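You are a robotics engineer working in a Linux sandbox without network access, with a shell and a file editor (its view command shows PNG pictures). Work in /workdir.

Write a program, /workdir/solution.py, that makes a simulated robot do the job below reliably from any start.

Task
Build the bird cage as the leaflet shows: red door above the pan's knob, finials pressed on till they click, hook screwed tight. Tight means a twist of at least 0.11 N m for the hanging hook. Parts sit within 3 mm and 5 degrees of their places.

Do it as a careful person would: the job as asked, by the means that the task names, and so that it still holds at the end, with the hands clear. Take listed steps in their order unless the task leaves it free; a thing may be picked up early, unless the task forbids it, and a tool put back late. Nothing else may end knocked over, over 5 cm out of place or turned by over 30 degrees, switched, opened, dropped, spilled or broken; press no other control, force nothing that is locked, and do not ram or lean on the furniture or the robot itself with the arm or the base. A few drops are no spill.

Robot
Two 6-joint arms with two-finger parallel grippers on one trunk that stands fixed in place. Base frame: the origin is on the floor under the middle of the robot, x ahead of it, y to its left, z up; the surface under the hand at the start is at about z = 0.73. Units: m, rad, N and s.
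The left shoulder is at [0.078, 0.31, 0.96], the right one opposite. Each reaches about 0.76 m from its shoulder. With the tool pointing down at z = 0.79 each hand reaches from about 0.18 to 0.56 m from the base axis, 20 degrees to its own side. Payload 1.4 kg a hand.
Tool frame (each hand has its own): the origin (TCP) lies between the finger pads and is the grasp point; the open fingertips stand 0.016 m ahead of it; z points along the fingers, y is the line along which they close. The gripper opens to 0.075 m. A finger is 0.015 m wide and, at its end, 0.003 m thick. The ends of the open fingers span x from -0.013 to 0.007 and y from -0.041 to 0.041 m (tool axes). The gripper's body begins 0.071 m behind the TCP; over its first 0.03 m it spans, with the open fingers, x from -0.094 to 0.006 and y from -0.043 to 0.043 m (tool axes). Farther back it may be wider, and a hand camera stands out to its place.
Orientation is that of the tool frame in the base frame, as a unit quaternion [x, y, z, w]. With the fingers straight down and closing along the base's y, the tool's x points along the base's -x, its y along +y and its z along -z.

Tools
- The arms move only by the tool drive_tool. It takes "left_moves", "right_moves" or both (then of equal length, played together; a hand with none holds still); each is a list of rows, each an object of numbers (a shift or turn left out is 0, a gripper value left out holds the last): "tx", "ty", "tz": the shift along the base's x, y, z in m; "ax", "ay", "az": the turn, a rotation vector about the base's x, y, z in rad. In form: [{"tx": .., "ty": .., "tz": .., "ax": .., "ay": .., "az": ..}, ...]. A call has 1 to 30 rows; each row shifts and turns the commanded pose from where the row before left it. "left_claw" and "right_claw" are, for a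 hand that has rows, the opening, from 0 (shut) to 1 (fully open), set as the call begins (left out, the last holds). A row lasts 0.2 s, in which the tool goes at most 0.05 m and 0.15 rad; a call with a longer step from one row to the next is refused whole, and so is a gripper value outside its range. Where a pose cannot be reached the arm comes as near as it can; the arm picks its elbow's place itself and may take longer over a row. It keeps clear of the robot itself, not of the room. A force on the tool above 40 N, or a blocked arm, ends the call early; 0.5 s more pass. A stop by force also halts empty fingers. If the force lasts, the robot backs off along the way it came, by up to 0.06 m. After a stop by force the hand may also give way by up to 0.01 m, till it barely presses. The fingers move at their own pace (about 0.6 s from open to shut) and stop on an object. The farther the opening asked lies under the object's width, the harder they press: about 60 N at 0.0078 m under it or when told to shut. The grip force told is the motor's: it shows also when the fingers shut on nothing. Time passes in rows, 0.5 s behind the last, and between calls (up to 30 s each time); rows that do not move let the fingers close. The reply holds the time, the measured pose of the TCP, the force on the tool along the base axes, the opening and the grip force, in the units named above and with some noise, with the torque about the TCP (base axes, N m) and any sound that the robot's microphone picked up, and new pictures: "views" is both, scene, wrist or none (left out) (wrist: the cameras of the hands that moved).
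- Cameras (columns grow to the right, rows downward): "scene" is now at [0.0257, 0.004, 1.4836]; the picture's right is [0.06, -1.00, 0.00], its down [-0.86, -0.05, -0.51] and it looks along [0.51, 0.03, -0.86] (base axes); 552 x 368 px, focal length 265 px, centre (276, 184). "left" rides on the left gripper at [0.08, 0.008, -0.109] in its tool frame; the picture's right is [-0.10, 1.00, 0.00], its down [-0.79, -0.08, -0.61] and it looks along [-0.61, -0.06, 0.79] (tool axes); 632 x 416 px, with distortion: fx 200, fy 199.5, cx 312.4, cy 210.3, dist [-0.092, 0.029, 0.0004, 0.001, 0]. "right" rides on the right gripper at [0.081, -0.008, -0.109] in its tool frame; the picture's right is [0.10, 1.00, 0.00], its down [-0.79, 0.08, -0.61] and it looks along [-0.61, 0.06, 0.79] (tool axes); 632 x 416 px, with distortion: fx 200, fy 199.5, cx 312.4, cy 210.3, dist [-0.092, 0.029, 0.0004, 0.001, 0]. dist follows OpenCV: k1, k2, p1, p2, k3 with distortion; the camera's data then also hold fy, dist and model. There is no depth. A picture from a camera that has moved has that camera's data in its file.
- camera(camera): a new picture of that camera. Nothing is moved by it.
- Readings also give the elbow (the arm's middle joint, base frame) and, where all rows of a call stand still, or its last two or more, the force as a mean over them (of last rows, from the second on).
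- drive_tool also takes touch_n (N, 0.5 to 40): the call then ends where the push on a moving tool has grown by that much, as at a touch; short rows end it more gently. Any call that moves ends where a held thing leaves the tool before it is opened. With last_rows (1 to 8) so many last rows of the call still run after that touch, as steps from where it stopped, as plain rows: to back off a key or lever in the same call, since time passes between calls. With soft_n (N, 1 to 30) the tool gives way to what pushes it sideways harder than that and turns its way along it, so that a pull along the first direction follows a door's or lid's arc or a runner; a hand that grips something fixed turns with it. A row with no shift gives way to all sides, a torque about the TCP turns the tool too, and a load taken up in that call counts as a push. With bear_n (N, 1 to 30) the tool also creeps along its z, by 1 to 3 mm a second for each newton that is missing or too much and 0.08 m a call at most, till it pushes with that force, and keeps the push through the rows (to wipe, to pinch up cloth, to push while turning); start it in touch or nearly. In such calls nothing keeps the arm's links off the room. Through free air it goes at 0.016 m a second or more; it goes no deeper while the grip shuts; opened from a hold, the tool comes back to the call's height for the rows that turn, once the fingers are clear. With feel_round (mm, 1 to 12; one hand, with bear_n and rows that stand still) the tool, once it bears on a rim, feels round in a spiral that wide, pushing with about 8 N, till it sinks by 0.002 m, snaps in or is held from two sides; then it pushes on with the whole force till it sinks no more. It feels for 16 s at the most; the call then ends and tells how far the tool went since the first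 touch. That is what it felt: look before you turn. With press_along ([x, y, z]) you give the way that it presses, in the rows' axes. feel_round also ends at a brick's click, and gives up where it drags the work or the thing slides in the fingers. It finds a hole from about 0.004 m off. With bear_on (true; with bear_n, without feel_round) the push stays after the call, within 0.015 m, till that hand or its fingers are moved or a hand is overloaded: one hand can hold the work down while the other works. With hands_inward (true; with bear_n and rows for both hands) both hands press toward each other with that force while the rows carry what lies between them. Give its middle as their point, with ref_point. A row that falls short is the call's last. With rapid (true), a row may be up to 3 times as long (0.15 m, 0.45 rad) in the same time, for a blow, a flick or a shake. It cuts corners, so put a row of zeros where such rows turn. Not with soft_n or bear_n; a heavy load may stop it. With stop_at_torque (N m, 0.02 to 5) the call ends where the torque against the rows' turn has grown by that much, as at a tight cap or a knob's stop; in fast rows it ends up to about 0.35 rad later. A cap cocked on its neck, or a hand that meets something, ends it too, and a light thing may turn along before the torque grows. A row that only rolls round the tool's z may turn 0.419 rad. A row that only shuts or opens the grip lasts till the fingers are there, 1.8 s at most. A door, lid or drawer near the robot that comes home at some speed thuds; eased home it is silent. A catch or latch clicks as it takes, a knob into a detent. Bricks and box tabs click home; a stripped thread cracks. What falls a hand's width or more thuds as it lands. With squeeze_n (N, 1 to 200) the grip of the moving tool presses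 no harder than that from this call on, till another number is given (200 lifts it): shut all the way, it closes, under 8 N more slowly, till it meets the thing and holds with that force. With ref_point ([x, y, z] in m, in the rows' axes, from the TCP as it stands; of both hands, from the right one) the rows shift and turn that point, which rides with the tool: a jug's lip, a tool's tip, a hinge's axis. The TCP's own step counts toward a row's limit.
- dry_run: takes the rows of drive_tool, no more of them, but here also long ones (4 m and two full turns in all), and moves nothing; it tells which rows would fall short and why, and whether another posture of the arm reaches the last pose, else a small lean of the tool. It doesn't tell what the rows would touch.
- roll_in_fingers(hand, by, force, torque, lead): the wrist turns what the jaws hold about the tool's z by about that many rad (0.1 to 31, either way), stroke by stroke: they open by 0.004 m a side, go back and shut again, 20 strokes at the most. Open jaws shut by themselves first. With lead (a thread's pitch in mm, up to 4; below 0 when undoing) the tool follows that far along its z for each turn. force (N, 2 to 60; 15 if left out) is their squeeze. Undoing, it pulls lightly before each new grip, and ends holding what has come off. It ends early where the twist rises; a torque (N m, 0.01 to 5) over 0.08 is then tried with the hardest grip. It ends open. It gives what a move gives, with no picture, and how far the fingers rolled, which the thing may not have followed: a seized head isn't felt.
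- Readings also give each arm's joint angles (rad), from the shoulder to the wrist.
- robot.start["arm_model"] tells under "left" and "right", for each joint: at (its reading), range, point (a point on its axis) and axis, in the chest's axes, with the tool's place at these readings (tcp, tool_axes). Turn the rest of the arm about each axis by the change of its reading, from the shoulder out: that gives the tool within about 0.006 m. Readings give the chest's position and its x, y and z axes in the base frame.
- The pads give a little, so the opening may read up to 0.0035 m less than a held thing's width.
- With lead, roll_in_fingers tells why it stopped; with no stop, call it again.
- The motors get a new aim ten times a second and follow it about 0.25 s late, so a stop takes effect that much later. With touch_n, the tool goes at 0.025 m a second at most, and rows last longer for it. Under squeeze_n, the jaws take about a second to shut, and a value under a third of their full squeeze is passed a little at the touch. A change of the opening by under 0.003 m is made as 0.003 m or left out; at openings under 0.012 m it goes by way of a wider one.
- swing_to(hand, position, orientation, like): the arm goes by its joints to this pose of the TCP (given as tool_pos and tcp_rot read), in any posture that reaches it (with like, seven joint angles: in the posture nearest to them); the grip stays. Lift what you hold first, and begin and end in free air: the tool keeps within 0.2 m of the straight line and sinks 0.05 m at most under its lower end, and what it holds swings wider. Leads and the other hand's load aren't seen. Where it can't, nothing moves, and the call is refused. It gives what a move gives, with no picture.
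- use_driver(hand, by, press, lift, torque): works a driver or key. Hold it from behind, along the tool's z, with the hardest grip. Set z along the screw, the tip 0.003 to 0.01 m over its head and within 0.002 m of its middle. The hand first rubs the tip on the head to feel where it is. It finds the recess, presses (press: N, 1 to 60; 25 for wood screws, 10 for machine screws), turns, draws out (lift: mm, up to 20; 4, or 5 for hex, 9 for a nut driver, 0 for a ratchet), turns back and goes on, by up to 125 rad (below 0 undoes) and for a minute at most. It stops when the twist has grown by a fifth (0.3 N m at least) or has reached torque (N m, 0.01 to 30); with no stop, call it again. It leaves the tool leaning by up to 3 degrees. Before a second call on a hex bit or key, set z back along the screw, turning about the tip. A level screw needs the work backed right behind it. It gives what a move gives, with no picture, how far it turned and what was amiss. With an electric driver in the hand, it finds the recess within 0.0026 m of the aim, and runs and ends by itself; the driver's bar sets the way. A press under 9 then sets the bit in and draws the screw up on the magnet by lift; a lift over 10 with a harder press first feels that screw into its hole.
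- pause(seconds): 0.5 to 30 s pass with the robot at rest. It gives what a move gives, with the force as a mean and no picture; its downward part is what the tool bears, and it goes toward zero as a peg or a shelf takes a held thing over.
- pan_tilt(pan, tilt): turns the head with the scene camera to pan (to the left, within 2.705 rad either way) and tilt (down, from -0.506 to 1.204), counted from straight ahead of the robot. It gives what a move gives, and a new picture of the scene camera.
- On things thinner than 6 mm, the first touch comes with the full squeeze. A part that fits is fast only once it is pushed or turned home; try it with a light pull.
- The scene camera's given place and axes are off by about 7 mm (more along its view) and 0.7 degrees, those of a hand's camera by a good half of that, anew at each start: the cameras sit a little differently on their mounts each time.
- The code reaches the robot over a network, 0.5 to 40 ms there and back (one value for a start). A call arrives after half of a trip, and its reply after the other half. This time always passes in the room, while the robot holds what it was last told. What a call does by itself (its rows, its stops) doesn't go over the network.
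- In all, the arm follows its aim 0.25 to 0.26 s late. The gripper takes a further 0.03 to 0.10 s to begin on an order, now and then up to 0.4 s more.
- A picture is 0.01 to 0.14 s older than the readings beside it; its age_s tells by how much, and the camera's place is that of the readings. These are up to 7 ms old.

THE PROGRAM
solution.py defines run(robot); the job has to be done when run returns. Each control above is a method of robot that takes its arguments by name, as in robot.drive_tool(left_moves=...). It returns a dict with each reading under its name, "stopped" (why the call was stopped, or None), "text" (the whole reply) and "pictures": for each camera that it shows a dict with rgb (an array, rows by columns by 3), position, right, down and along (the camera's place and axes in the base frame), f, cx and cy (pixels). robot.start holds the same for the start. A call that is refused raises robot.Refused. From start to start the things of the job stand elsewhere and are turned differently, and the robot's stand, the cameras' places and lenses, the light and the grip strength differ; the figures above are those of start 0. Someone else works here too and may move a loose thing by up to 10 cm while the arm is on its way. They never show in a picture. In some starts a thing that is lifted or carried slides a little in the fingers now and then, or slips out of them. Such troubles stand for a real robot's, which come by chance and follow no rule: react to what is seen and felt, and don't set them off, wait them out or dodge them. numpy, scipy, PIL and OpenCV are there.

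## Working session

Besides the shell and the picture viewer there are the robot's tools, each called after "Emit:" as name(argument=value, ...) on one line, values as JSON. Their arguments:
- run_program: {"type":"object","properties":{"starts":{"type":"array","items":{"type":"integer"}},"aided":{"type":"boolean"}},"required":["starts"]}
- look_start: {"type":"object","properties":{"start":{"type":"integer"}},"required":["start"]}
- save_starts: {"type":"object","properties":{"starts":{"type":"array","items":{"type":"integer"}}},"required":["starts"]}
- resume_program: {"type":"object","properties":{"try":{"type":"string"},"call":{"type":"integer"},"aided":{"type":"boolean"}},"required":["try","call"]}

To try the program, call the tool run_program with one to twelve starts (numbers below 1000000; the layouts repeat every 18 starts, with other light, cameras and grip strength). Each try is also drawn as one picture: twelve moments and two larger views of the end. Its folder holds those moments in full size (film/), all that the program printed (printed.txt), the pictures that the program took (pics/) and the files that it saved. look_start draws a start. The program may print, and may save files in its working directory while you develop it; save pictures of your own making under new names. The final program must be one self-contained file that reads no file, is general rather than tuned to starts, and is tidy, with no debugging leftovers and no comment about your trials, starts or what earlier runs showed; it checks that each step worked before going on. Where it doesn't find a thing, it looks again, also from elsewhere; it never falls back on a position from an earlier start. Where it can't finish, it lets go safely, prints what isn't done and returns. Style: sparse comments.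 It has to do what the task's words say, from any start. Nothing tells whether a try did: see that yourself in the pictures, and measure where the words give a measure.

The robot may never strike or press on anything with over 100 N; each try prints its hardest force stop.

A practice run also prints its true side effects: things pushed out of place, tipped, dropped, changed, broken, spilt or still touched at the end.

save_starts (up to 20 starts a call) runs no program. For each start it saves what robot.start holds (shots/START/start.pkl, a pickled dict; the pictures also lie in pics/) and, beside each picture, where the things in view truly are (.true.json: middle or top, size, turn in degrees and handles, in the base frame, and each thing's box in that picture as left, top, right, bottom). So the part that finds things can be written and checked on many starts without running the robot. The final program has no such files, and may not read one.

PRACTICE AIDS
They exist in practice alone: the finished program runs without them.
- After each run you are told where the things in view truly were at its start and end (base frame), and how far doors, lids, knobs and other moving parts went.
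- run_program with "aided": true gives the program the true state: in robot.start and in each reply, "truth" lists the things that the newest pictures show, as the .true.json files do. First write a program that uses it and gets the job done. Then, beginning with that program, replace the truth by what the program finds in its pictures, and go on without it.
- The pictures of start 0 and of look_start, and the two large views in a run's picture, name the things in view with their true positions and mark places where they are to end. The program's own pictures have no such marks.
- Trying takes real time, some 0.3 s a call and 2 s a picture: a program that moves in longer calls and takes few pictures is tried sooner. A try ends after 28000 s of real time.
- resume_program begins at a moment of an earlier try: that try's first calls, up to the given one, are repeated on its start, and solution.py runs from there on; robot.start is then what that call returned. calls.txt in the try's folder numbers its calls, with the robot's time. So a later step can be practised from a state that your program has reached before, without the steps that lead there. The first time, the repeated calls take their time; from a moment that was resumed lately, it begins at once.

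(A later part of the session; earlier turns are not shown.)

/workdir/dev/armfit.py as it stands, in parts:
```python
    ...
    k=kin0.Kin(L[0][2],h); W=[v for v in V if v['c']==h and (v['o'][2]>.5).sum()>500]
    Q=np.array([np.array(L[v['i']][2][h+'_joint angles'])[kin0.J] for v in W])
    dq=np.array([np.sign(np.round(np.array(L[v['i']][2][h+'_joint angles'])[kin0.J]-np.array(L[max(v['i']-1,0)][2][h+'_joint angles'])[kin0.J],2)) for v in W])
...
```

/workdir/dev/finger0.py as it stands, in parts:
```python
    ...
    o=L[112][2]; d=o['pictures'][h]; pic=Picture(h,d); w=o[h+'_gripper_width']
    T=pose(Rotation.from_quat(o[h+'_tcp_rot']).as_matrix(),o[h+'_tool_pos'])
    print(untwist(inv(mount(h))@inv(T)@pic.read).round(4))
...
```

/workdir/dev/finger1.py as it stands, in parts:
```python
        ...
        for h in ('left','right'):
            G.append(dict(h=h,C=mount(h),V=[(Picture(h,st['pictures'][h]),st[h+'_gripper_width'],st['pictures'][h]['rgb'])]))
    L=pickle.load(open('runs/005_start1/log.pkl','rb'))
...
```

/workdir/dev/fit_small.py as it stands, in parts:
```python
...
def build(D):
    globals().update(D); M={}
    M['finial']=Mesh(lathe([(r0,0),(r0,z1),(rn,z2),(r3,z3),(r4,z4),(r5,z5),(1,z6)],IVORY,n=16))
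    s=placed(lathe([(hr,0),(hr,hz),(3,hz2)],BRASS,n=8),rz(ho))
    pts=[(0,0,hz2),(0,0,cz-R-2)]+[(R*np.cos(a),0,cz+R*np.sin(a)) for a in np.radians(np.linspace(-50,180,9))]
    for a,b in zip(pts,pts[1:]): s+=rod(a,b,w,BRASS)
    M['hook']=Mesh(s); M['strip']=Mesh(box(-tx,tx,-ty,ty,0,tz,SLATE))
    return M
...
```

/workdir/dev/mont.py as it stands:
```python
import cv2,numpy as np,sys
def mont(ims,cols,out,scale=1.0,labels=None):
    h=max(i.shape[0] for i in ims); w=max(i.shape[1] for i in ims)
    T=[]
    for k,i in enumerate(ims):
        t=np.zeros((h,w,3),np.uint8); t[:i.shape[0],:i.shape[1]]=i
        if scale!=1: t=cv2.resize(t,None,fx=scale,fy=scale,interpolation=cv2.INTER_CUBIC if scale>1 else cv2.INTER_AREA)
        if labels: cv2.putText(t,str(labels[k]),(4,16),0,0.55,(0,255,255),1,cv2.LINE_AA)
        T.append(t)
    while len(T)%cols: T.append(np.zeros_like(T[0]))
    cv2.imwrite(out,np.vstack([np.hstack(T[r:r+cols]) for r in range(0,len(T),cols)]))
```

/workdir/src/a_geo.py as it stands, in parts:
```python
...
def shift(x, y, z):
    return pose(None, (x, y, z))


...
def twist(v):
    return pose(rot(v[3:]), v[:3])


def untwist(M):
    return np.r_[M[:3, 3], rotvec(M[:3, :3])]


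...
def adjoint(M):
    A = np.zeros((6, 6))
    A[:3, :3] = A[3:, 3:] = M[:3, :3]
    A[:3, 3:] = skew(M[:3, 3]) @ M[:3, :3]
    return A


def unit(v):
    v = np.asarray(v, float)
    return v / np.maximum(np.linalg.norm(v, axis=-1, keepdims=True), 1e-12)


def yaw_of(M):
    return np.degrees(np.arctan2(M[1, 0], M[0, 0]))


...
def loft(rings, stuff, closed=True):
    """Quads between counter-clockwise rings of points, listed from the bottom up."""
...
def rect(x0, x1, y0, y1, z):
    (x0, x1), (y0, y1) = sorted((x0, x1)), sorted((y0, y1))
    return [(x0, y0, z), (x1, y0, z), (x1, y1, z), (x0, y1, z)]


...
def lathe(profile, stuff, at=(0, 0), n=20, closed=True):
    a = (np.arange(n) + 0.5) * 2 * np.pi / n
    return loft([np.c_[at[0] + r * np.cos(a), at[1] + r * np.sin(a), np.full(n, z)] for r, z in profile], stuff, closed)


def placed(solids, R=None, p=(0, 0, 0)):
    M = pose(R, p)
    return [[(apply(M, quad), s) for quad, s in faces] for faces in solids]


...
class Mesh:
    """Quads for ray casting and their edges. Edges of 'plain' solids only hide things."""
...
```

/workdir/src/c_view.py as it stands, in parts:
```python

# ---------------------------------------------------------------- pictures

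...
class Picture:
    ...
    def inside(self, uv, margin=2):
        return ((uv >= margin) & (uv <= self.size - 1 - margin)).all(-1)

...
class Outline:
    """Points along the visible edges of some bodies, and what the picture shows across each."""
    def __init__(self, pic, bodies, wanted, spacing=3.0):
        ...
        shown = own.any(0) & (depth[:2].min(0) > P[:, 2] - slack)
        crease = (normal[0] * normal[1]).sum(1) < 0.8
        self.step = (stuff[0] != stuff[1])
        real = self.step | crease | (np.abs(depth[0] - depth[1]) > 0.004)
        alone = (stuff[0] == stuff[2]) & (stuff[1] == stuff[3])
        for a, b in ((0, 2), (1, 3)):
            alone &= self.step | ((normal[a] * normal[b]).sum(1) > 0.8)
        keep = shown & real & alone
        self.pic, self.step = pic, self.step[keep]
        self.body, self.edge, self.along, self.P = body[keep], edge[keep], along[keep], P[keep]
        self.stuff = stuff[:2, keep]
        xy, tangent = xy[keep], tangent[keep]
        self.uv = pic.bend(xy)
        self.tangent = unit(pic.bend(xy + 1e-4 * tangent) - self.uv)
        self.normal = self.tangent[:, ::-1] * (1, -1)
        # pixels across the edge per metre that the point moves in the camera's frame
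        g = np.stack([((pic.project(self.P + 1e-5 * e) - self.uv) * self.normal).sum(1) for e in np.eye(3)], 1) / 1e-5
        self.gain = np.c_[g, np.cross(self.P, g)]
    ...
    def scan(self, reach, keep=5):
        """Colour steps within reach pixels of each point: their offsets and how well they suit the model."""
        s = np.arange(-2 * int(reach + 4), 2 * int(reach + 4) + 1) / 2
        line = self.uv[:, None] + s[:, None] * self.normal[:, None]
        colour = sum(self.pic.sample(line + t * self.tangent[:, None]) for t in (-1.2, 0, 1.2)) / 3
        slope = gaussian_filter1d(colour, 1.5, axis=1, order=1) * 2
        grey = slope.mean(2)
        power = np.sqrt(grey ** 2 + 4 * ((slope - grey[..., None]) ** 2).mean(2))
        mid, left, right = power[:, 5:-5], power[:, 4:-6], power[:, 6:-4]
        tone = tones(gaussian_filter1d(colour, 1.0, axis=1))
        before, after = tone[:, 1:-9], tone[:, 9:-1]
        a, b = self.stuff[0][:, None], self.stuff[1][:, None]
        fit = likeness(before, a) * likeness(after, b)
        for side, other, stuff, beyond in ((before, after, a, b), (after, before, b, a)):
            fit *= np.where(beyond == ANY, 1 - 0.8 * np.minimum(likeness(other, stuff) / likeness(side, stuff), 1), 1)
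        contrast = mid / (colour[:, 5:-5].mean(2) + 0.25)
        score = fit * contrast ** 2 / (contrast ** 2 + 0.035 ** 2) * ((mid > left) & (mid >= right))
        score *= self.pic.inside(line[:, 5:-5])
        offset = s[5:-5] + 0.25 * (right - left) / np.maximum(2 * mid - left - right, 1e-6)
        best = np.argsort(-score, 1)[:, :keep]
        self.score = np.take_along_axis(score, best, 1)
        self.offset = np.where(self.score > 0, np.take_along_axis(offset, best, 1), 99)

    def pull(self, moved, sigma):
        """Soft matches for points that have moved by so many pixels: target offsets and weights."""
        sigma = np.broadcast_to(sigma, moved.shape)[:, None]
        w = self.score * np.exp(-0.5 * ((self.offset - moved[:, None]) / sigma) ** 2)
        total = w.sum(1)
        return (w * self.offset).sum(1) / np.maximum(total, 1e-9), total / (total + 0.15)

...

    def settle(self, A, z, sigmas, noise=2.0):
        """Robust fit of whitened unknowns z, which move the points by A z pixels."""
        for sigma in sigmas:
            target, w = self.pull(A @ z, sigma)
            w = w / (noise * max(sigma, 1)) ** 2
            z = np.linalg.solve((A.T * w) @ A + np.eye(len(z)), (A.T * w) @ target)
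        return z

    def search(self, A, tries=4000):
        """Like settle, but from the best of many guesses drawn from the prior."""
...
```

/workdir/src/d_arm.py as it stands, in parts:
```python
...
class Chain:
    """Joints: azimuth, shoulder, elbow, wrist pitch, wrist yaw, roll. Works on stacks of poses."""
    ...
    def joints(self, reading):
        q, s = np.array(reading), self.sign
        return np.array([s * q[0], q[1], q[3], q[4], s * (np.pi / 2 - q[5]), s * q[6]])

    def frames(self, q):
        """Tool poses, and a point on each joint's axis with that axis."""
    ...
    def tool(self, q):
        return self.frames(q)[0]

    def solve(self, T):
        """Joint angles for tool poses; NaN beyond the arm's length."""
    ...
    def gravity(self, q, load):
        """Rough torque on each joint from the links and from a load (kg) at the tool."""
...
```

View /workdir/v/a.png

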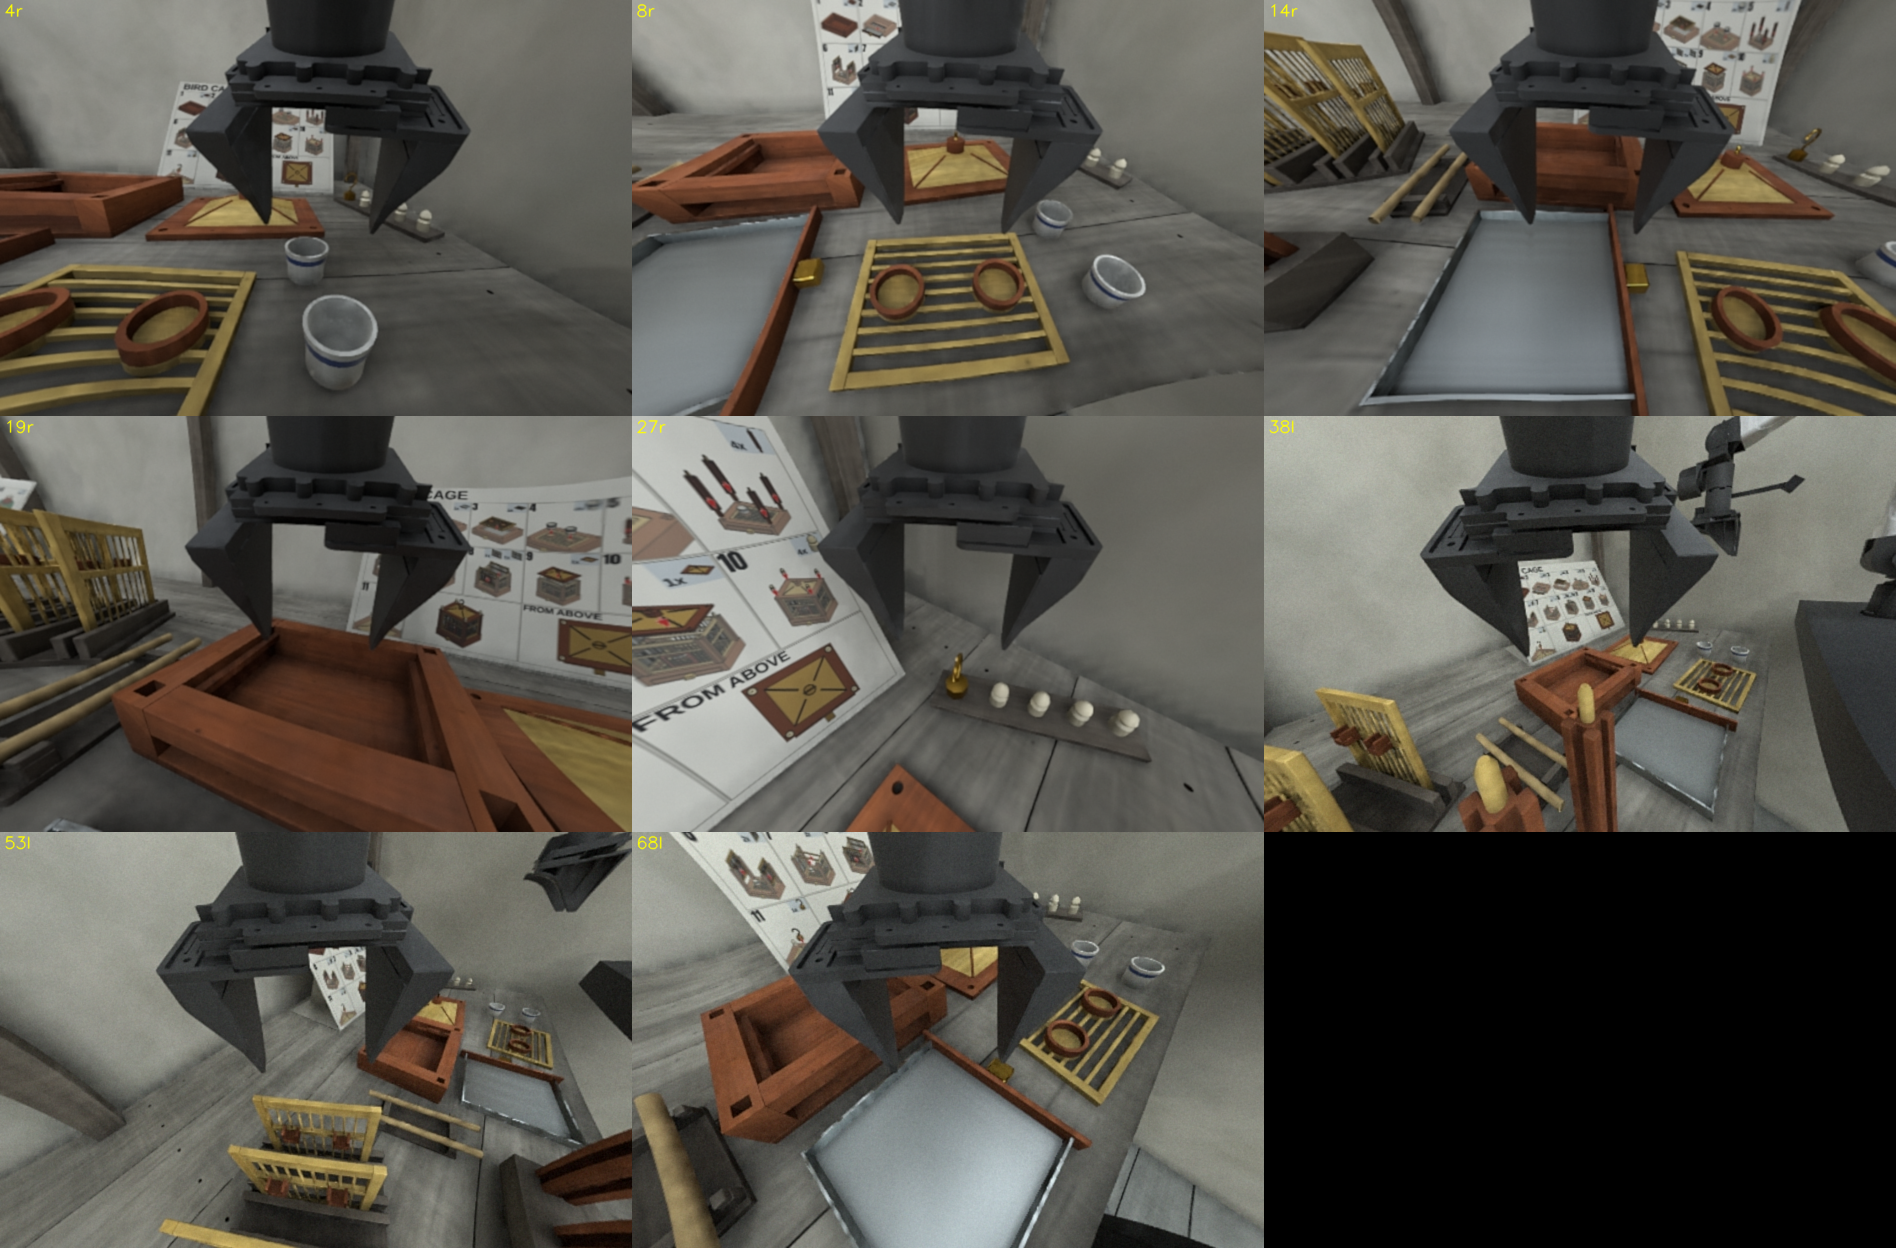

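```bash
cd /workdir && cat > src/b_parts.py <<'E'


# ---------------------------------------------------------------- the kit (mm)

SIGNS = (-1, 1)


class Kind:
    """Shape of a part. Blocks (x0, x1, y0, y1, z0, z1, corner radius) stand in for it in clearance checks."""

    def __init__(self, name, solids, blocks, turns, plain=(), mass=0.03):
        self.name, self.turns, self.mass = name, turns, mass
        self.mesh = Mesh(solids, plain)
        blocks = np.array([tuple(b) + (0,) * (7 - len(b)) for b in blocks], float) * MM
        self.centres = (blocks[:, 0:6:2] + blocks[:, 1:6:2]) / 2
        self.halves = np.abs(blocks[:, 0:6:2] - blocks[:, 1:6:2]) / 2
        self.radii = blocks[:, 6]
        self.low, self.high = (self.centres - self.halves).min(0), (self.centres + self.halves).max(0)
        points = []
        for centre, half, radius in zip(self.centres, self.halves, self.radii):
            grid = np.stack(np.meshgrid(*(np.linspace(-h, h, 2 + int(h / 0.009)) for h in half)), -1).reshape(-1, 3)
            grid = grid[(np.abs(grid) > half - 1e-6).any(1)]
            if radius:
                grid[:, :2] = unit(grid[:, :2]) * np.minimum(np.linalg.norm(grid[:, :2], axis=1, keepdims=True), radius)
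            points.append(centre + grid)
        self.points = np.concatenate(points)

    def distance(self, P):
        d = np.abs(P[:, None] - self.centres) - self.halves
        flat = np.linalg.norm(np.maximum(d[..., :2] + self.radii[:, None], 0), axis=2) - self.radii
        return np.hypot(np.maximum(flat, 0), np.maximum(d[..., 2], 0)).min(1)

    def symmetries(self):
        return [pose(rz(a)) for a in np.arange(0, 360, 360 / (self.turns or 24))]


def boxes(blocks, stuff):
    return [solid for b in blocks for solid in box(*b, stuff)]


def drum(r, z0, z1, x=0):
    return x - r, x + r, -r, r, z0, z1, r


def make_base():
    floor, back, beam = (-103, 103, -83, 83, 0, 7.2), (-77, 77, 59, 83, 7.2, 45.8), (-77, 77, -83, -59, 27.2, 45.8)
    sides = [(s * 77, s * 103, -83, 83, 7.2, 45.8) for s in SIGNS]
    ledges = [(s * 71.4, s * 77, -59, 59, 28.8, 35.2) for s in SIGNS]
    walls = [(s * a, s * b, -83, 83, 7.2, 45.8) for s in SIGNS for a, b in ((77, 83.8), (96.2, 103))]
    walls += [(s * 83.8, s * 96.2, a, b, 7.2, 45.8) for s in SIGNS for a, b in ((-83, -76.2), (-63.8, 63.8), (76.2, 83))]
    return Kind('base', boxes([floor, back, beam] + walls + ledges, WOOD), [floor, back, beam] + sides + ledges, 1, mass=0.5)


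def make_pan():
    board, knob = (-85, 85, -75.3, -70.8, 0, 17.6), (-10.2, 10.2, -93.5, -75.3, 2.8, 14.5)
    tray = loft([rect(-74, 74, -70.9, 69.2, 0), rect(-74, 74, -70.9, 69.2, 14.1),
                 rect(-73, 73, -70.85, 68.2, 14.1), rect(-73, 73, -70.85, 68.2, 1)], STEEL)
    walls = [(s * 73, s * 74, -71, 69, 0, 14) for s in SIGNS] + [(-74, 74, 68, 69, 0, 14), (-74, 74, -71, 69, 0, 1)]
    return Kind('pan', tray + box(*board, WOOD) + box(*knob, BRASS), walls + [board, knob], 1, mass=0.15)


def make_grate():
    solids = boxes([(-67.3, 67.3, 13.1 * i - 1.8, 13.1 * i + 1.8, 0.5, 4.6) for i in range(-3, 4)], CANE)
    for s in SIGNS:
        solids += boxes([(s * 67.3, s * 76.2, -58.2, 58.2, 0, 5.5), (-67.3, 67.3, s * 50.5, s * 58.2, 0, 5.5)], CANE)
        solids += lathe([(20.7, 7), (20.7, 16), (16.8, 16), (16.8, 7)], WOOD, (40 * s, 0), closed=False)
    discs = [solid for s in SIGNS for solid in lathe([(20.5, 4.6), (20.5, 7)], CANE, (40 * s, 0))]
    return Kind('grate', solids, [(-76, 76, -58, 58, 0, 5.5)] + [drum(20.7, 5, 16, 40 * s) for s in SIGNS], 2, discs, 0.05)


def make_cup():
    profile = [(15.5, 0), (17.2, 20), (17.5, 24.3), (18, 30), (16.5, 30), (14, 2)]
    return Kind('cup', lathe(profile, [CHINA, BLUE, CHINA, CHINA, CHINA], n=24), [drum(18, 0, 30)], 0)


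def make_post():
    solids = boxes([(-6, 6, -6, 6, 31.8, 171.3), (-5.9, 5.9, -5.9, 5.9, 0, 31.8)], WOOD)
    solids += boxes([(a * 3.8, a * 10.7, b * 3.8, b * 10.7, 31.8, 171.3) for a in SIGNS for b in SIGNS], WOOD)
    solids += lathe([(3.9, 171.3), (3.9, 188.8), (2, 193)], CANE, n=14)
    return Kind('post', solids, [(-10.7, 10.7, -10.7, 10.7, 32, 171), (-6, 6, -6, 6, 0, 32), drum(4, 171, 193)], 4, mass=0.04)


def make_panel(name, half, bars, pitch, extra=(), blocks=(), turns=2):
    frame = [(s * (half - 9.9), s * half, -2.9, 2.9, 0, 139) for s in SIGNS]
    frame += [(9.9 - half, half - 9.9, -2.9, 2.9, a, b) for a, b in ((0, 14.3), (78.6, 86), (125.6, 139))]
    rods = [solid for i in range(bars) for solid in
            lathe([(1.6, 14.3), (1.6, 125.6)], CANE, ((i - (bars - 1) / 2) * pitch, 0), n=4)]
    return Kind(name, boxes(frame, CANE) + list(extra), [(-half, half, -2.9, 2.9, 0, 139)] + list(blocks), turns, rods, 0.04)


def make_short():
    cradles = [(x + a, x + b, 2.9, 14.7, z0, z1) for x in (-28, 28)
               for a, b, z0, z1 in ((-8.6, 8.6, 78.4, 86.4), (-8.6, -6, 86.4, 95.5), (6, 8.6, 86.4, 95.5))]
    return make_panel('short panel', 63.5, 8, 12, boxes(cradles, WOOD), cradles, 1)


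def make_door():
    frame = [(s * 25, s * 30, -2.6, 2.6, 15, 72) for s in SIGNS] + [(-25, 25, -2.6, 2.6, a, a + 5) for a in (15, 67)]
    return make_panel('door panel', 83.5, 11, 12.3, boxes(frame, RED))


def make_roof():
    solids = box(-103, 103, -83, 83, 0, 8.2, WOOD) + loft([rect(-72.3, 72.3, -60, 60, 8.2), rect(-10, 10, -8, 8, 32.5)], CANE)
    solids += lathe([(13.9, 30), (13.9, 46.8)], WOOD) + lathe([(2.4, 46.8), (2.4, 57.5)], BRASS, n=10)
    for x in (-90, 90):
        for y in (-70, 70):
            solids += lathe([(4.6, 8.2), (4.6, 8.3)], ANY, (x, y), n=12)
    steps = [(-x, x, -0.83 * x, 0.83 * x, 8, z) for x, z in ((62, 15), (45, 22), (28, 28))]
    return Kind('roof', solids, [(-103, 103, -83, 83, 0, 8.2), drum(13.9, 28, 46.8), drum(2.5, 47, 58)] + steps, 2, mass=0.2)


def make_hook():
    arc = [(13.8 * np.cos(a), 0, 42.1 + 13.8 * np.sin(a)) for a in np.radians(np.linspace(-50, 180, 9))]
    wire = [(0, 0, 19.6), (0, 0, 26.3)] + arc
    solids = placed(lathe([(12.7, 0), (12.7, 15), (3, 19.6)], BRASS, n=8), rz(22.5))
    solids += [solid for a, b in zip(wire, wire[1:]) for solid in rod(a, b, 2.1, BRASS)]
    return Kind('hook', solids, [drum(12, 0, 17), (-16, 16, -2, 2, 28, 58), drum(3, 17, 28)], 1)


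def make_holder(name, blocks, turns=2):
    return Kind(name, boxes(blocks, SLATE), blocks, turns)


BASE, PAN, GRATE, CUP, POST, ROOF, HOOK = (make() for make in (make_base, make_pan, make_grate, make_cup, make_post, make_roof, make_hook))
SHORT, DOOR, LONG = make_short(), make_door(), make_panel('plain panel', 83.5, 11, 12.3)
PERCH = Kind('perch', placed(lathe([(4.9, -86), (4.9, 86)], CANE, n=16), ry(90)), [(-86, 86, -4.9, 4.9, -4.9, 4.9)], 2)
FINIAL = Kind('finial', lathe([(8.9, 0), (8.9, 13.2), (4.2, 16.7), (8.3, 20.5), (6.3, 25.6), (3.7, 28.1), (1, 30)], IVORY, n=16),
              [drum(8.9, 0, 30)], 0)
BLOCK = make_holder('post block', [(-100.3, 100.3, -27, 27, 0, 37.4)])
STRIP = make_holder('strip', [(-110, 110, -24.8, 24.8, 0, 7)], 1)
REST = make_holder('perch rest', [(-59.4, 59.4, -32.2, 32.2, 0, 4.8)] + [
    (s * 54.8, s * 59.4, a, b, 4.8, 20.2) for s in SIGNS for a, b in ((-32.2, -25.5), (-14.5, 14.5), (25.5, 32.2))])
RACK = make_holder('rack', [(-85, 85, -100.4, 100.4, 0, 7.5)] + [
    (-85, 85, y + s * 3.9, y + s * 12.7, 7.5, 31) for y in 52.2 * np.arange(-1.5, 2) for s in SIGNS])


def at(x, y, z, yaw=0):
    return pose(rz(yaw), np.multiply((x, y, z), MM))


def spread(x, y, z, roll, pitch, yaw):
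    """Standard deviations given in mm and degrees."""
    return np.r_[np.multiply((x, y, z), MM), np.radians((roll, pitch, yaw))]


# What stands in each holder, and how loosely
CONTENTS = {
    BLOCK: [(POST, at(x, 0, 5.8), spread(0.7, 0.7, 0.4, 0.7, 0.7, 5)) for x in (-78, -26, 26, 78)],
    RACK: [(LONG, at(0, y, 7.7), spread(3, 0.6, 0.3, 1.5, 0.2, 0.4)) for y in 52.2 * np.arange(-1.5, 2)],
    REST: [(PERCH, at(0, y, 20.6), spread(3, 0.7, 0.5, 0.01, 0.3, 0.5)) for y in (-20, 20)],
    STRIP: [(FINIAL, at(x, 0, 7), spread(3, 3, 0.3, 0.3, 0.3, 0.01)) for x in (-88, -46, -4, 38)]
    + [(HOOK, at(86, 0, 7, -90), spread(3, 3, 0.3, 0.3, 0.3, 15))],
}


# ---------------------------------------------------------------- the hand (tool frame, mm)

# Sections of a finger: z, from x, to x, thickness, share of that thickness at the back
FINGER_SECTIONS = ((-51.3, -47.6, 7.1, 23.3, 0.3), (-11.7, -26.8, 6.8, 7.3, 0.4), (12, -9.2, 7.5, 2.4, 0.7), (15.9, -4, 6.2, 2.5, 0.7))
FINGER_RINGS = np.array([[(a, 0.6, z), (b, 0.6, z), (b, 0.6 + t, z), (a, 0.6 + k * t, z)] for z, a, b, t, k in FINGER_SECTIONS])
OPEN_WIDTH = 0.075


def make_finger(side):
    rings = FINGER_RINGS if side > 0 else FINGER_RINGS[:, ::-1] * (1, -1, 1)
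    triangles = [([q[0], q[i], q[i + 1], q[i + 1]], s) for q, s in loft(rings, BLACK)[0] for i in (1, 2)]
    return Mesh([triangles], box(-60, 13, 0, side * 25, -73, -49, BLACK))


FINGER_MESHES = [make_finger(s) for s in SIGNS]
PALM_MESH = Mesh([], boxes([(-94, 8, -46, 46, -84, -70), (-50, 12, -24, 24, -75, -57)], BLACK)
                 + lathe([(33, -200), (33, -80)], BLACK, (-44.5, 0), n=10))
LINK_MESH = Mesh([], lathe([(55, -40), (55, 290)], ANY, n=8))


def hand_balls(width):
    """Centres and radii (m) of balls that cover the hand."""
    rings = [a + (b - a) * t for a, b, n in zip(FINGER_RINGS, FINGER_RINGS[1:], (3, 3, 1)) for t in np.arange(n) / n]
    rings += [FINGER_RINGS[-1], np.array([(-58, 0.6, -66), (13, 0.6, -66), (13, 24, -66), (-58, 18, -66)])]
    skin = [r[i] + (r[j] - r[i]) * t for r in rings for i, j in ((0, 1), (3, 2)) for t in np.linspace(0, 1, 2 + int((r[1, 0] - r[0, 0]) / 14))]
    skin = np.c_[np.array(skin) + (0, width / MM / 2, 0), np.zeros(len(skin))]
    balls = [(x, y, -80, 10) for x in np.linspace(-85, 0, 5) for y in np.linspace(-36, 36, 5)]
    balls += [(x, y, -68, 10) for x in (-42, -20, 2) for y in (-14, 14)]
    balls += [(-44.5, 0, z, 36) for z in (-112, -140, -168)]
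    balls += [(84, 0, -114, 22)] + [(x, 0, -132 + 0.2 * x, 12) for x in (0, 20, 40, 60)]
    return np.r_[skin, skin * (1, -1, 1, 1), balls] * MM
E
cat > src/e_world.py <<'E'


# ---------------------------------------------------------------- what is known about the scene

TABLE_Z = 0.73
ON_TABLE = spread(8, 8, 0.2, 0.1, 0.1, 4)


class Thing:
    """A pose relative to a parent; its uncertainty sits in the world's covariance."""

    def __init__(self, world, kind, parent, local, sd):
        self.world, self.kind, self.parent, self.local = world, kind, parent, local
        self.slots = world.enlist(self, sd)
        self.points, self.fit = 0, 0.0
        self.seated = False

    @property
    def pose(self):
        return self.local if self.parent is None else self.parent.pose @ self.local

    def jacobian(self):
        J = np.zeros((6, len(self.world.cov))) if self.parent is None else adjoint(inv(self.local)) @ self.parent.jacobian()
        J[:, self.slots] += np.eye(6)
        return J

    def nudge(self, step):
        self.local = self.local @ twist(step)

    def rides_on(self, other):
        return self is other or (isinstance(self.parent, Thing) and self.parent.rides_on(other)) or self.parent is other


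class Linkage:
    """Where a hand truly is: each joint has an unknown offset, gain, sag and a small wandering error."""

    WANDER = 0.003

    def __init__(self, world, start, side):
        self.world, self.side, self.chain = world, side, Chain(start, side)
        sag = (0, 0.002, 0.003, 0.01, 0.01, 0.01)
        self.slots = world.enlist(self, np.r_[np.full(6, 0.035), np.full(6, 0.012), sag, np.full(6, self.WANDER)])
        self.errors = np.zeros((4, 6))
        self.q, self.width = None, OPEN_WIDTH
        self.load = 0.0

    def read(self, reply):
        q = self.chain.joints(reply[self.side + '_joint angles'])
        T = self.chain.tool(q)
        J = T[:3, :3] @ self.chain.jacobian(q)[:3]
        q = q + J.T @ np.linalg.solve(J @ J.T + 0.1 * np.eye(3), reply[self.side + '_tool_pos'] - T[:3, 3])
        if self.q is not None:
            kept = np.exp(-np.linalg.norm(q - self.q) / 1.2)
            wander, cov = self.slots[18:], self.world.cov
            self.errors[3] *= kept
            cov[wander] *= kept
            cov[:, wander] *= kept
            cov[wander, wander] += (1 - kept ** 2) * self.WANDER ** 2
        self.q, self.width = q, reply[self.side + '_gripper_width']

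    def terms(self, q):
        return np.array([np.ones(6), q - (0, 0.4, 1.8, 0.4, 0, 0), self.chain.gravity(q, self.load), np.ones(6)])

    def true_joints(self, q):
        return q + (self.terms(q) * self.errors).sum(0)

    @property
    def pose(self):
        return self.chain.tool(self.true_joints(self.q))

    def jacobian(self):
        J = np.zeros((6, len(self.world.cov)))
        J[:, self.slots] = np.tile(self.chain.jacobian(self.true_joints(self.q)), 4) * self.terms(self.q).ravel()
        return J

    def nudge(self, step):
        self.errors += step.reshape(4, 6)

    def bodies(self):
        T, points, _ = self.chain.frames(self.true_joints(self.q))
        fingers = [(mesh, T @ shift(0, s * self.width / 2, 0)) for mesh, s in zip(FINGER_MESHES, SIGNS)]
        links = [(LINK_MESH, pose(Rotation.align_vectors([b - a], [UP])[0].as_matrix(), a)) for a, b in zip(points[1:3], points[2:4])]
        return fingers + [(PALM_MESH, T)] + links


class World:
    """One Kalman filter over the arms, the cameras and the things, fed by edges in the pictures."""

    def __init__(self, start):
        self.cov, self.nodes, self.things = np.zeros((0, 0)), [], []
        self.table = Thing(self, None, None, shift(0, 0, TABLE_Z), spread(0, 0, 4, 0.1, 0.1, 0))
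        self.head = Thing(self, None, None, EYE, np.zeros(6))
        self.cameras = {'scene': Thing(self, None, self.head, EYE, spread(5, 5, 8, 0.6, 0.6, 0.6))}
        self.arms = {side: Linkage(self, start, side) for side in ('left', 'right')}
        for side, arm in self.arms.items():
            arm.read(start)
            mount = inv(arm.pose) @ Picture(side, start['pictures'][side]).read
            self.cameras[side] = Thing(self, None, arm, mount, spread(2.5, 2.5, 4.2, 0.4, 0.4, 0.4))

    def enlist(self, node, sd):
        n = len(self.cov)
        self.cov = np.pad(self.cov, (0, len(sd)))
        self.cov[n:, n:] = np.diag(np.square(sd))
        self.nodes.append(node)
        return np.arange(n, n + len(sd))

    def add(self, kind, parent, local, sd):
        self.things.append(Thing(self, kind, parent, local, sd))
        return self.things[-1]

    def of_kind(self, *kinds):
        return [t for t in self.things if t.kind in kinds]

    def nudge(self, step):
        for node in self.nodes:
            node.nudge(step[node.slots])

    def relative(self, thing, other):
        """Pose of a thing in another's frame, and its Jacobian as a twist in the thing's own frame."""
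        M = inv(other.pose) @ thing.pose
        return M, thing.jacobian() - adjoint(inv(M)) @ other.jacobian()

    def attach(self, thing, parent):
        thing.local, J = self.relative(thing, parent)
        thing.parent = parent
        self.cov[thing.slots] = J @ self.cov
        self.cov[:, thing.slots] = self.cov @ J.T

    def put(self, thing, parent, local, sd):
        thing.parent, thing.local = parent, local
        self.cov[thing.slots] = self.cov[:, thing.slots] = 0
        self.shake(thing, sd)

    def shake(self, thing, sd, about=EYE):
        root = adjoint(about) * sd
        self.cov[np.ix_(thing.slots, thing.slots)] += root @ root.T

    def measure(self, H, residual, sd):
        K = self.cov @ H.T @ np.linalg.inv(H @ self.cov @ H.T + np.diag(np.square(sd)))
        self.nudge(K @ residual)
        self.cov -= K @ H @ self.cov

    def tie(self, thing, other, wanted, sd, about=EYE):
        """Takes as known, within sd at the frame 'about' on the thing, that it has this pose in the other's frame."""
        M, J = self.relative(thing, other)
        self.measure(adjoint(inv(about)) @ J, untwist(inv(M @ about) @ wanted @ about), sd)

    def doubt(self, thing, other, about=EYE):
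        H = adjoint(inv(about)) @ self.relative(thing, other)[1]
        return np.sqrt(np.maximum(np.diag(H @ self.cov @ H.T), 0))

    def camera_pose(self, pic):
        if pic.camera == 'scene':
            self.head.local = pic.read
        return self.cameras[pic.camera].pose

    def bodies(self, pic):
        """Everything that may show in a picture: the things, then the fingers beside the camera, then the rest."""
        arms = sorted(self.arms.values(), key=lambda arm: arm.side != pic.camera)
        view = inv(self.camera_pose(pic))
        found = [(t.kind.mesh, t.pose) for t in self.things] + arms[0].bodies() + arms[1].bodies()
        return [(mesh, view @ M) for mesh, M in found]

    def outline(self, pic, spacing, only=None):
        """Edge points, and for each body the Jacobian of its twist in the camera's frame."""
        camera, n = self.cameras[pic.camera], len(self.things)
        nodes = self.things + ([] if pic.camera == 'scene' else [camera.parent] * 2)
        wanted = range(len(nodes)) if only is None else [self.things.index(t) for t in only]
        outline = Outline(pic, self.bodies(pic), wanted, spacing)
        outline.usable = (outline.body < n) | outline.step
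        shown, outline.slot = np.unique(outline.body, return_inverse=True)
        outline.nodes = [nodes[k] for k in shown]
        view, moved = inv(camera.pose), camera.jacobian()
        outline.frames = [view @ node.pose for node in outline.nodes]
        outline.H = np.array([adjoint(M) @ node.jacobian() - moved for node, M in zip(outline.nodes, outline.frames)])
        return outline

    def match(self, pic, done, spacing, search):
        """One round of fitting. 'done' is the correction made so far from this picture; the new total is returned."""
        o = self.outline(pic, spacing)
        if len(o.uv) < 20:
            return done, None
        H = o.H.reshape(-1, len(self.cov))
        S = H @ self.cov @ H.T
        for k, M in enumerate(o.frames):
            flaw = adjoint(M) * spread(0.25, 0.25, 0.25, 0.1, 0.1, 0.1)
            S[6 * k:6 * k + 6, 6 * k:6 * k + 6] += flaw @ flaw.T
        root = np.linalg.cholesky(S + 1e-12 * np.eye(len(S)))
        A = np.zeros((len(o.uv), len(S)))
        for k in range(len(o.nodes)):
            A[o.slot == k] = o.gain[o.slot == k] @ root[6 * k:6 * k + 6]
        z = np.linalg.solve(root, H @ done)
        reach = np.percentile(np.linalg.norm(A, axis=1), 90)
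        o.scan(np.clip(3 * reach + 3, 6, 60) if search else 6)
        o.offset += (A @ z)[:, None]
        if search and reach > 1.5:
            z = o.search(A, 1000 if reach < 5 else 5000)
        else:
            z = o.settle(A, z, (2.5, 2, 1.5, 1.2, 1))
        gain = self.cov @ np.linalg.solve(root, H).T
        self.nudge(gain @ z - done)
        weight = o.pull(A @ z, 1.0)[1]
        o.information, o.state_gain = (A.T * weight / 2.0 ** 2) @ A, gain
        o.agreement = o.agree(A @ z)
        return gain @ z, o

    def see(self, pic, watch=()):
        """Updates all poses from a picture. Watched things may have been knocked or may have slipped."""
        done, o = self.match(pic, np.zeros(len(self.cov)), 6, True)
        for thing in watch:
            done = self.follow(pic, thing, done)
        for _ in range(4):
            before = done
            done, o = self.match(pic, done, 3.5, False)
            if o is None or np.abs((o.gain * (o.H @ (done - before))[o.slot]).sum(1)).max() < 2:
                break
        for thing in self.things:
            thing.points, thing.fit = 0, 0.0
        if o is None:
            return
        eye = np.eye(len(o.information))
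        self.cov -= o.state_gain @ (eye - np.linalg.inv(eye + o.information)) @ o.state_gain.T
        self.cov = (self.cov + self.cov.T) / 2
        for k, node in enumerate(o.nodes):
            if isinstance(node, Thing):
                node.points, node.fit = (o.slot == k).sum(), o.agreement[o.slot == k].mean()

    def follow(self, pic, thing, done):
        """Tests whether a thing sits markedly better a little way off, and if so moves it there."""
        if isinstance(thing.parent, Linkage):
            about, sd = pose(None, inv(thing.local)[:3, 3]), spread(2.5, 2.5, 3, 4, 4, 4)
        else:
            about, sd = EYE, spread(6, 6, 1, 0.7, 0.7, 4)
        o = self.outline(pic, 4, [t for t in self.things if t.rides_on(thing)])
        if len(o.uv) < 25:
            return done
        root = adjoint(about) * sd
        A = o.gain @ adjoint(inv(self.camera_pose(pic)) @ thing.pose) @ root
        o.scan(np.clip(3 * np.linalg.norm(A, axis=1).max(), 6, 40))
        z = o.search(A, 1500)
        still, moved = o.agree(0 * A[:, 0]).mean(), o.agree(A @ z).mean()
        if moved > still + 0.08 + 0.8 / np.sqrt(len(A)):
            self.shake(thing, sd, about)
            thing.nudge(root @ z)
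            done = done.copy()
            done[thing.slots] += root @ z
        return done
E
python3 - <<'E'
import re
p='/workdir/src/c_view.py'; s=open(p).read()
s=s.replace("""        self.pic, self.step = pic, self.step[keep]
""","""        self.pic, self.step, self.usable = pic, self.step[keep], keep[keep]
""")
s=s.replace("score *= self.pic.inside(line[:, 5:-5])","score *= self.pic.inside(line[:, 5:-5]) & self.usable[:, None]")
s=s.replace("""    def settle(self""","""    def agree(self, moved):
        w = self.score * np.exp(-0.5 * ((self.offset - moved[:, None]) / 1.0) ** 2)
        return np.minimum(w.max(1) / 0.4, 1)

    def settle(self""")
open(p,'w').write(s)
E
cat > dev/build.py <<'E'
import glob
def source(): return ''.join(open(f).read() for f in sorted(glob.glob('/workdir/src/*.py')))
if __name__=='__main__': open('/workdir/dev/core.py','w').write(source())
E
cat > dev/t.py <<'E'
import sys,pickle,time,json,glob,os
sys.path.insert(0,'/workdir/dev')
import build
open('/workdir/dev/core.py','w').write(build.source())
from core import *
from mont import mont
np.set_printoptions(suppress=True,linewidth=200,precision=2)
NAMES={'cage base':BASE,'sliding pan':PAN,'floor grate':GRATE,'cage roof':ROOF,'feed cup':CUP,'grooved post':POST,'door panel':DOOR,'plain long panel':LONG,'short panel':SHORT,'perch':PERCH}
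def truth_parts(truth):
    P=[]
    for t in truth:
        k=NAMES.get(t['name']); c=np.array(t['centre']); R=rz(t['yaw']); z0=t['foot_top_z'][0]
        if k is None: continue
        M=pose(R,[*c[:2],z0])
        if k is PAN: M=M@shift(0,.0122,0.001)
        if k is SHORT: M=M@shift(0,-.006,0)
        if k is PERCH: M=pose(R@rz(90),c)
        P.append((k,M))
    return P
def shot(s):
    st=pickle.load(open(f'/workdir/shots/{s}/start.pkl','rb'))
    T={}
    for f in glob.glob(f'/workdir/shots/{s}/pics/*.true.json'):
        for t in json.load(open(f))['things']: T[t['name'],tuple(t['centre'])]=t
    return st,truth_parts(T.values())
def draw(w,pic,raw,S=2,spacing=3):
    im=cv2.resize(raw[:,:,::-1],None,fx=S,fy=S,interpolation=cv2.INTER_CUBIC)
    im=(255*(im/255.)**0.8).astype(np.uint8)
    if w is not None:
        o=w.outline(pic,spacing)
        if len(o.uv):
            o.scan(4); a=o.agree(np.zeros(len(o.uv)))
            for uv,g in zip(o.uv,a):
                cv2.circle(im,tuple(np.round(((uv+.5)*S-.5)*8).astype(int)),5,(0,255,0) if g>.5 else (255,0,255),-1,cv2.LINE_AA,3)
    return im if pic.camera=='scene' else im[::-1,::-1].copy()
E
python3 - <<'E'
exec(open('/workdir/dev/t.py').read())
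V,P,D=pickle.load(open('dev/ba3.pkl','rb'))
print([(n,np.round(X[:3,3],3),round(yaw_of(X))) for n,X in P if n in('block','rack','rest','strip','hook','finial')])
print(len(hand_balls(.05)),{k.name:(len(k.points),len(k.mesh.quads)) for k in (BASE,PAN,GRATE,CUP,POST,ROOF,HOOK,SHORT,DOOR,LONG,PERCH,FINIAL)})
L=pickle.load(open('runs/004_start1/log.pkl','rb')); C={h:Chain(L[0][2],h) for h in ('left','right')}
for h in C:
    E=np.array([o[h+'_tool_pos']-C[h].tool(C[h].joints(o[h+'_joint angles']))[:3,3] for n,k,o in L])*1000; print(E.mean(0),E.std(0))
print(set(round(min(M[2,3] for k,M in shot(s)[1]),4) for s in range(18)))
E
```

```text
[('strip', array([ 0.51, -0.38,  0.73]), 22), ('hook', array([ 0.59, -0.35,  0.74]), -67), ('finial', array([ 0.54, -0.37,  0.74]), -5), ('finial', array([ 0.5 , -0.38,  0.74]), 2), ('finial', array([ 0.47, -0.4 ,  0.74]), 3), ('finial', array([ 0.43, -0.42,  0.73]), -2), ('block', array([0.28, 0.34, 0.73]), -85), ('rest', array([0.43, 0.24, 0.73]), 10), ('rack', array([0.49, 0.45, 0.73]), 29)]
183 {'base': (764, 90), 'pan': (354, 26), 'grate': (224, 262), 'cup': (44, 142), 'post': (98, 76), 'roof': (570, 156), 'hook': (44, 122), 'short panel': (210, 114), 'door panel': (198, 120), 'plain panel': (198, 96), 'perch': (44, 30), 'finial': (12, 110)}
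[ 0.4   0.06 -0.03] [0.23 0.38 0.3 ]
[ 0.35 -0.07 -0.17] [0.31 0.27 0.36]
{np.float64(0.73)}
```

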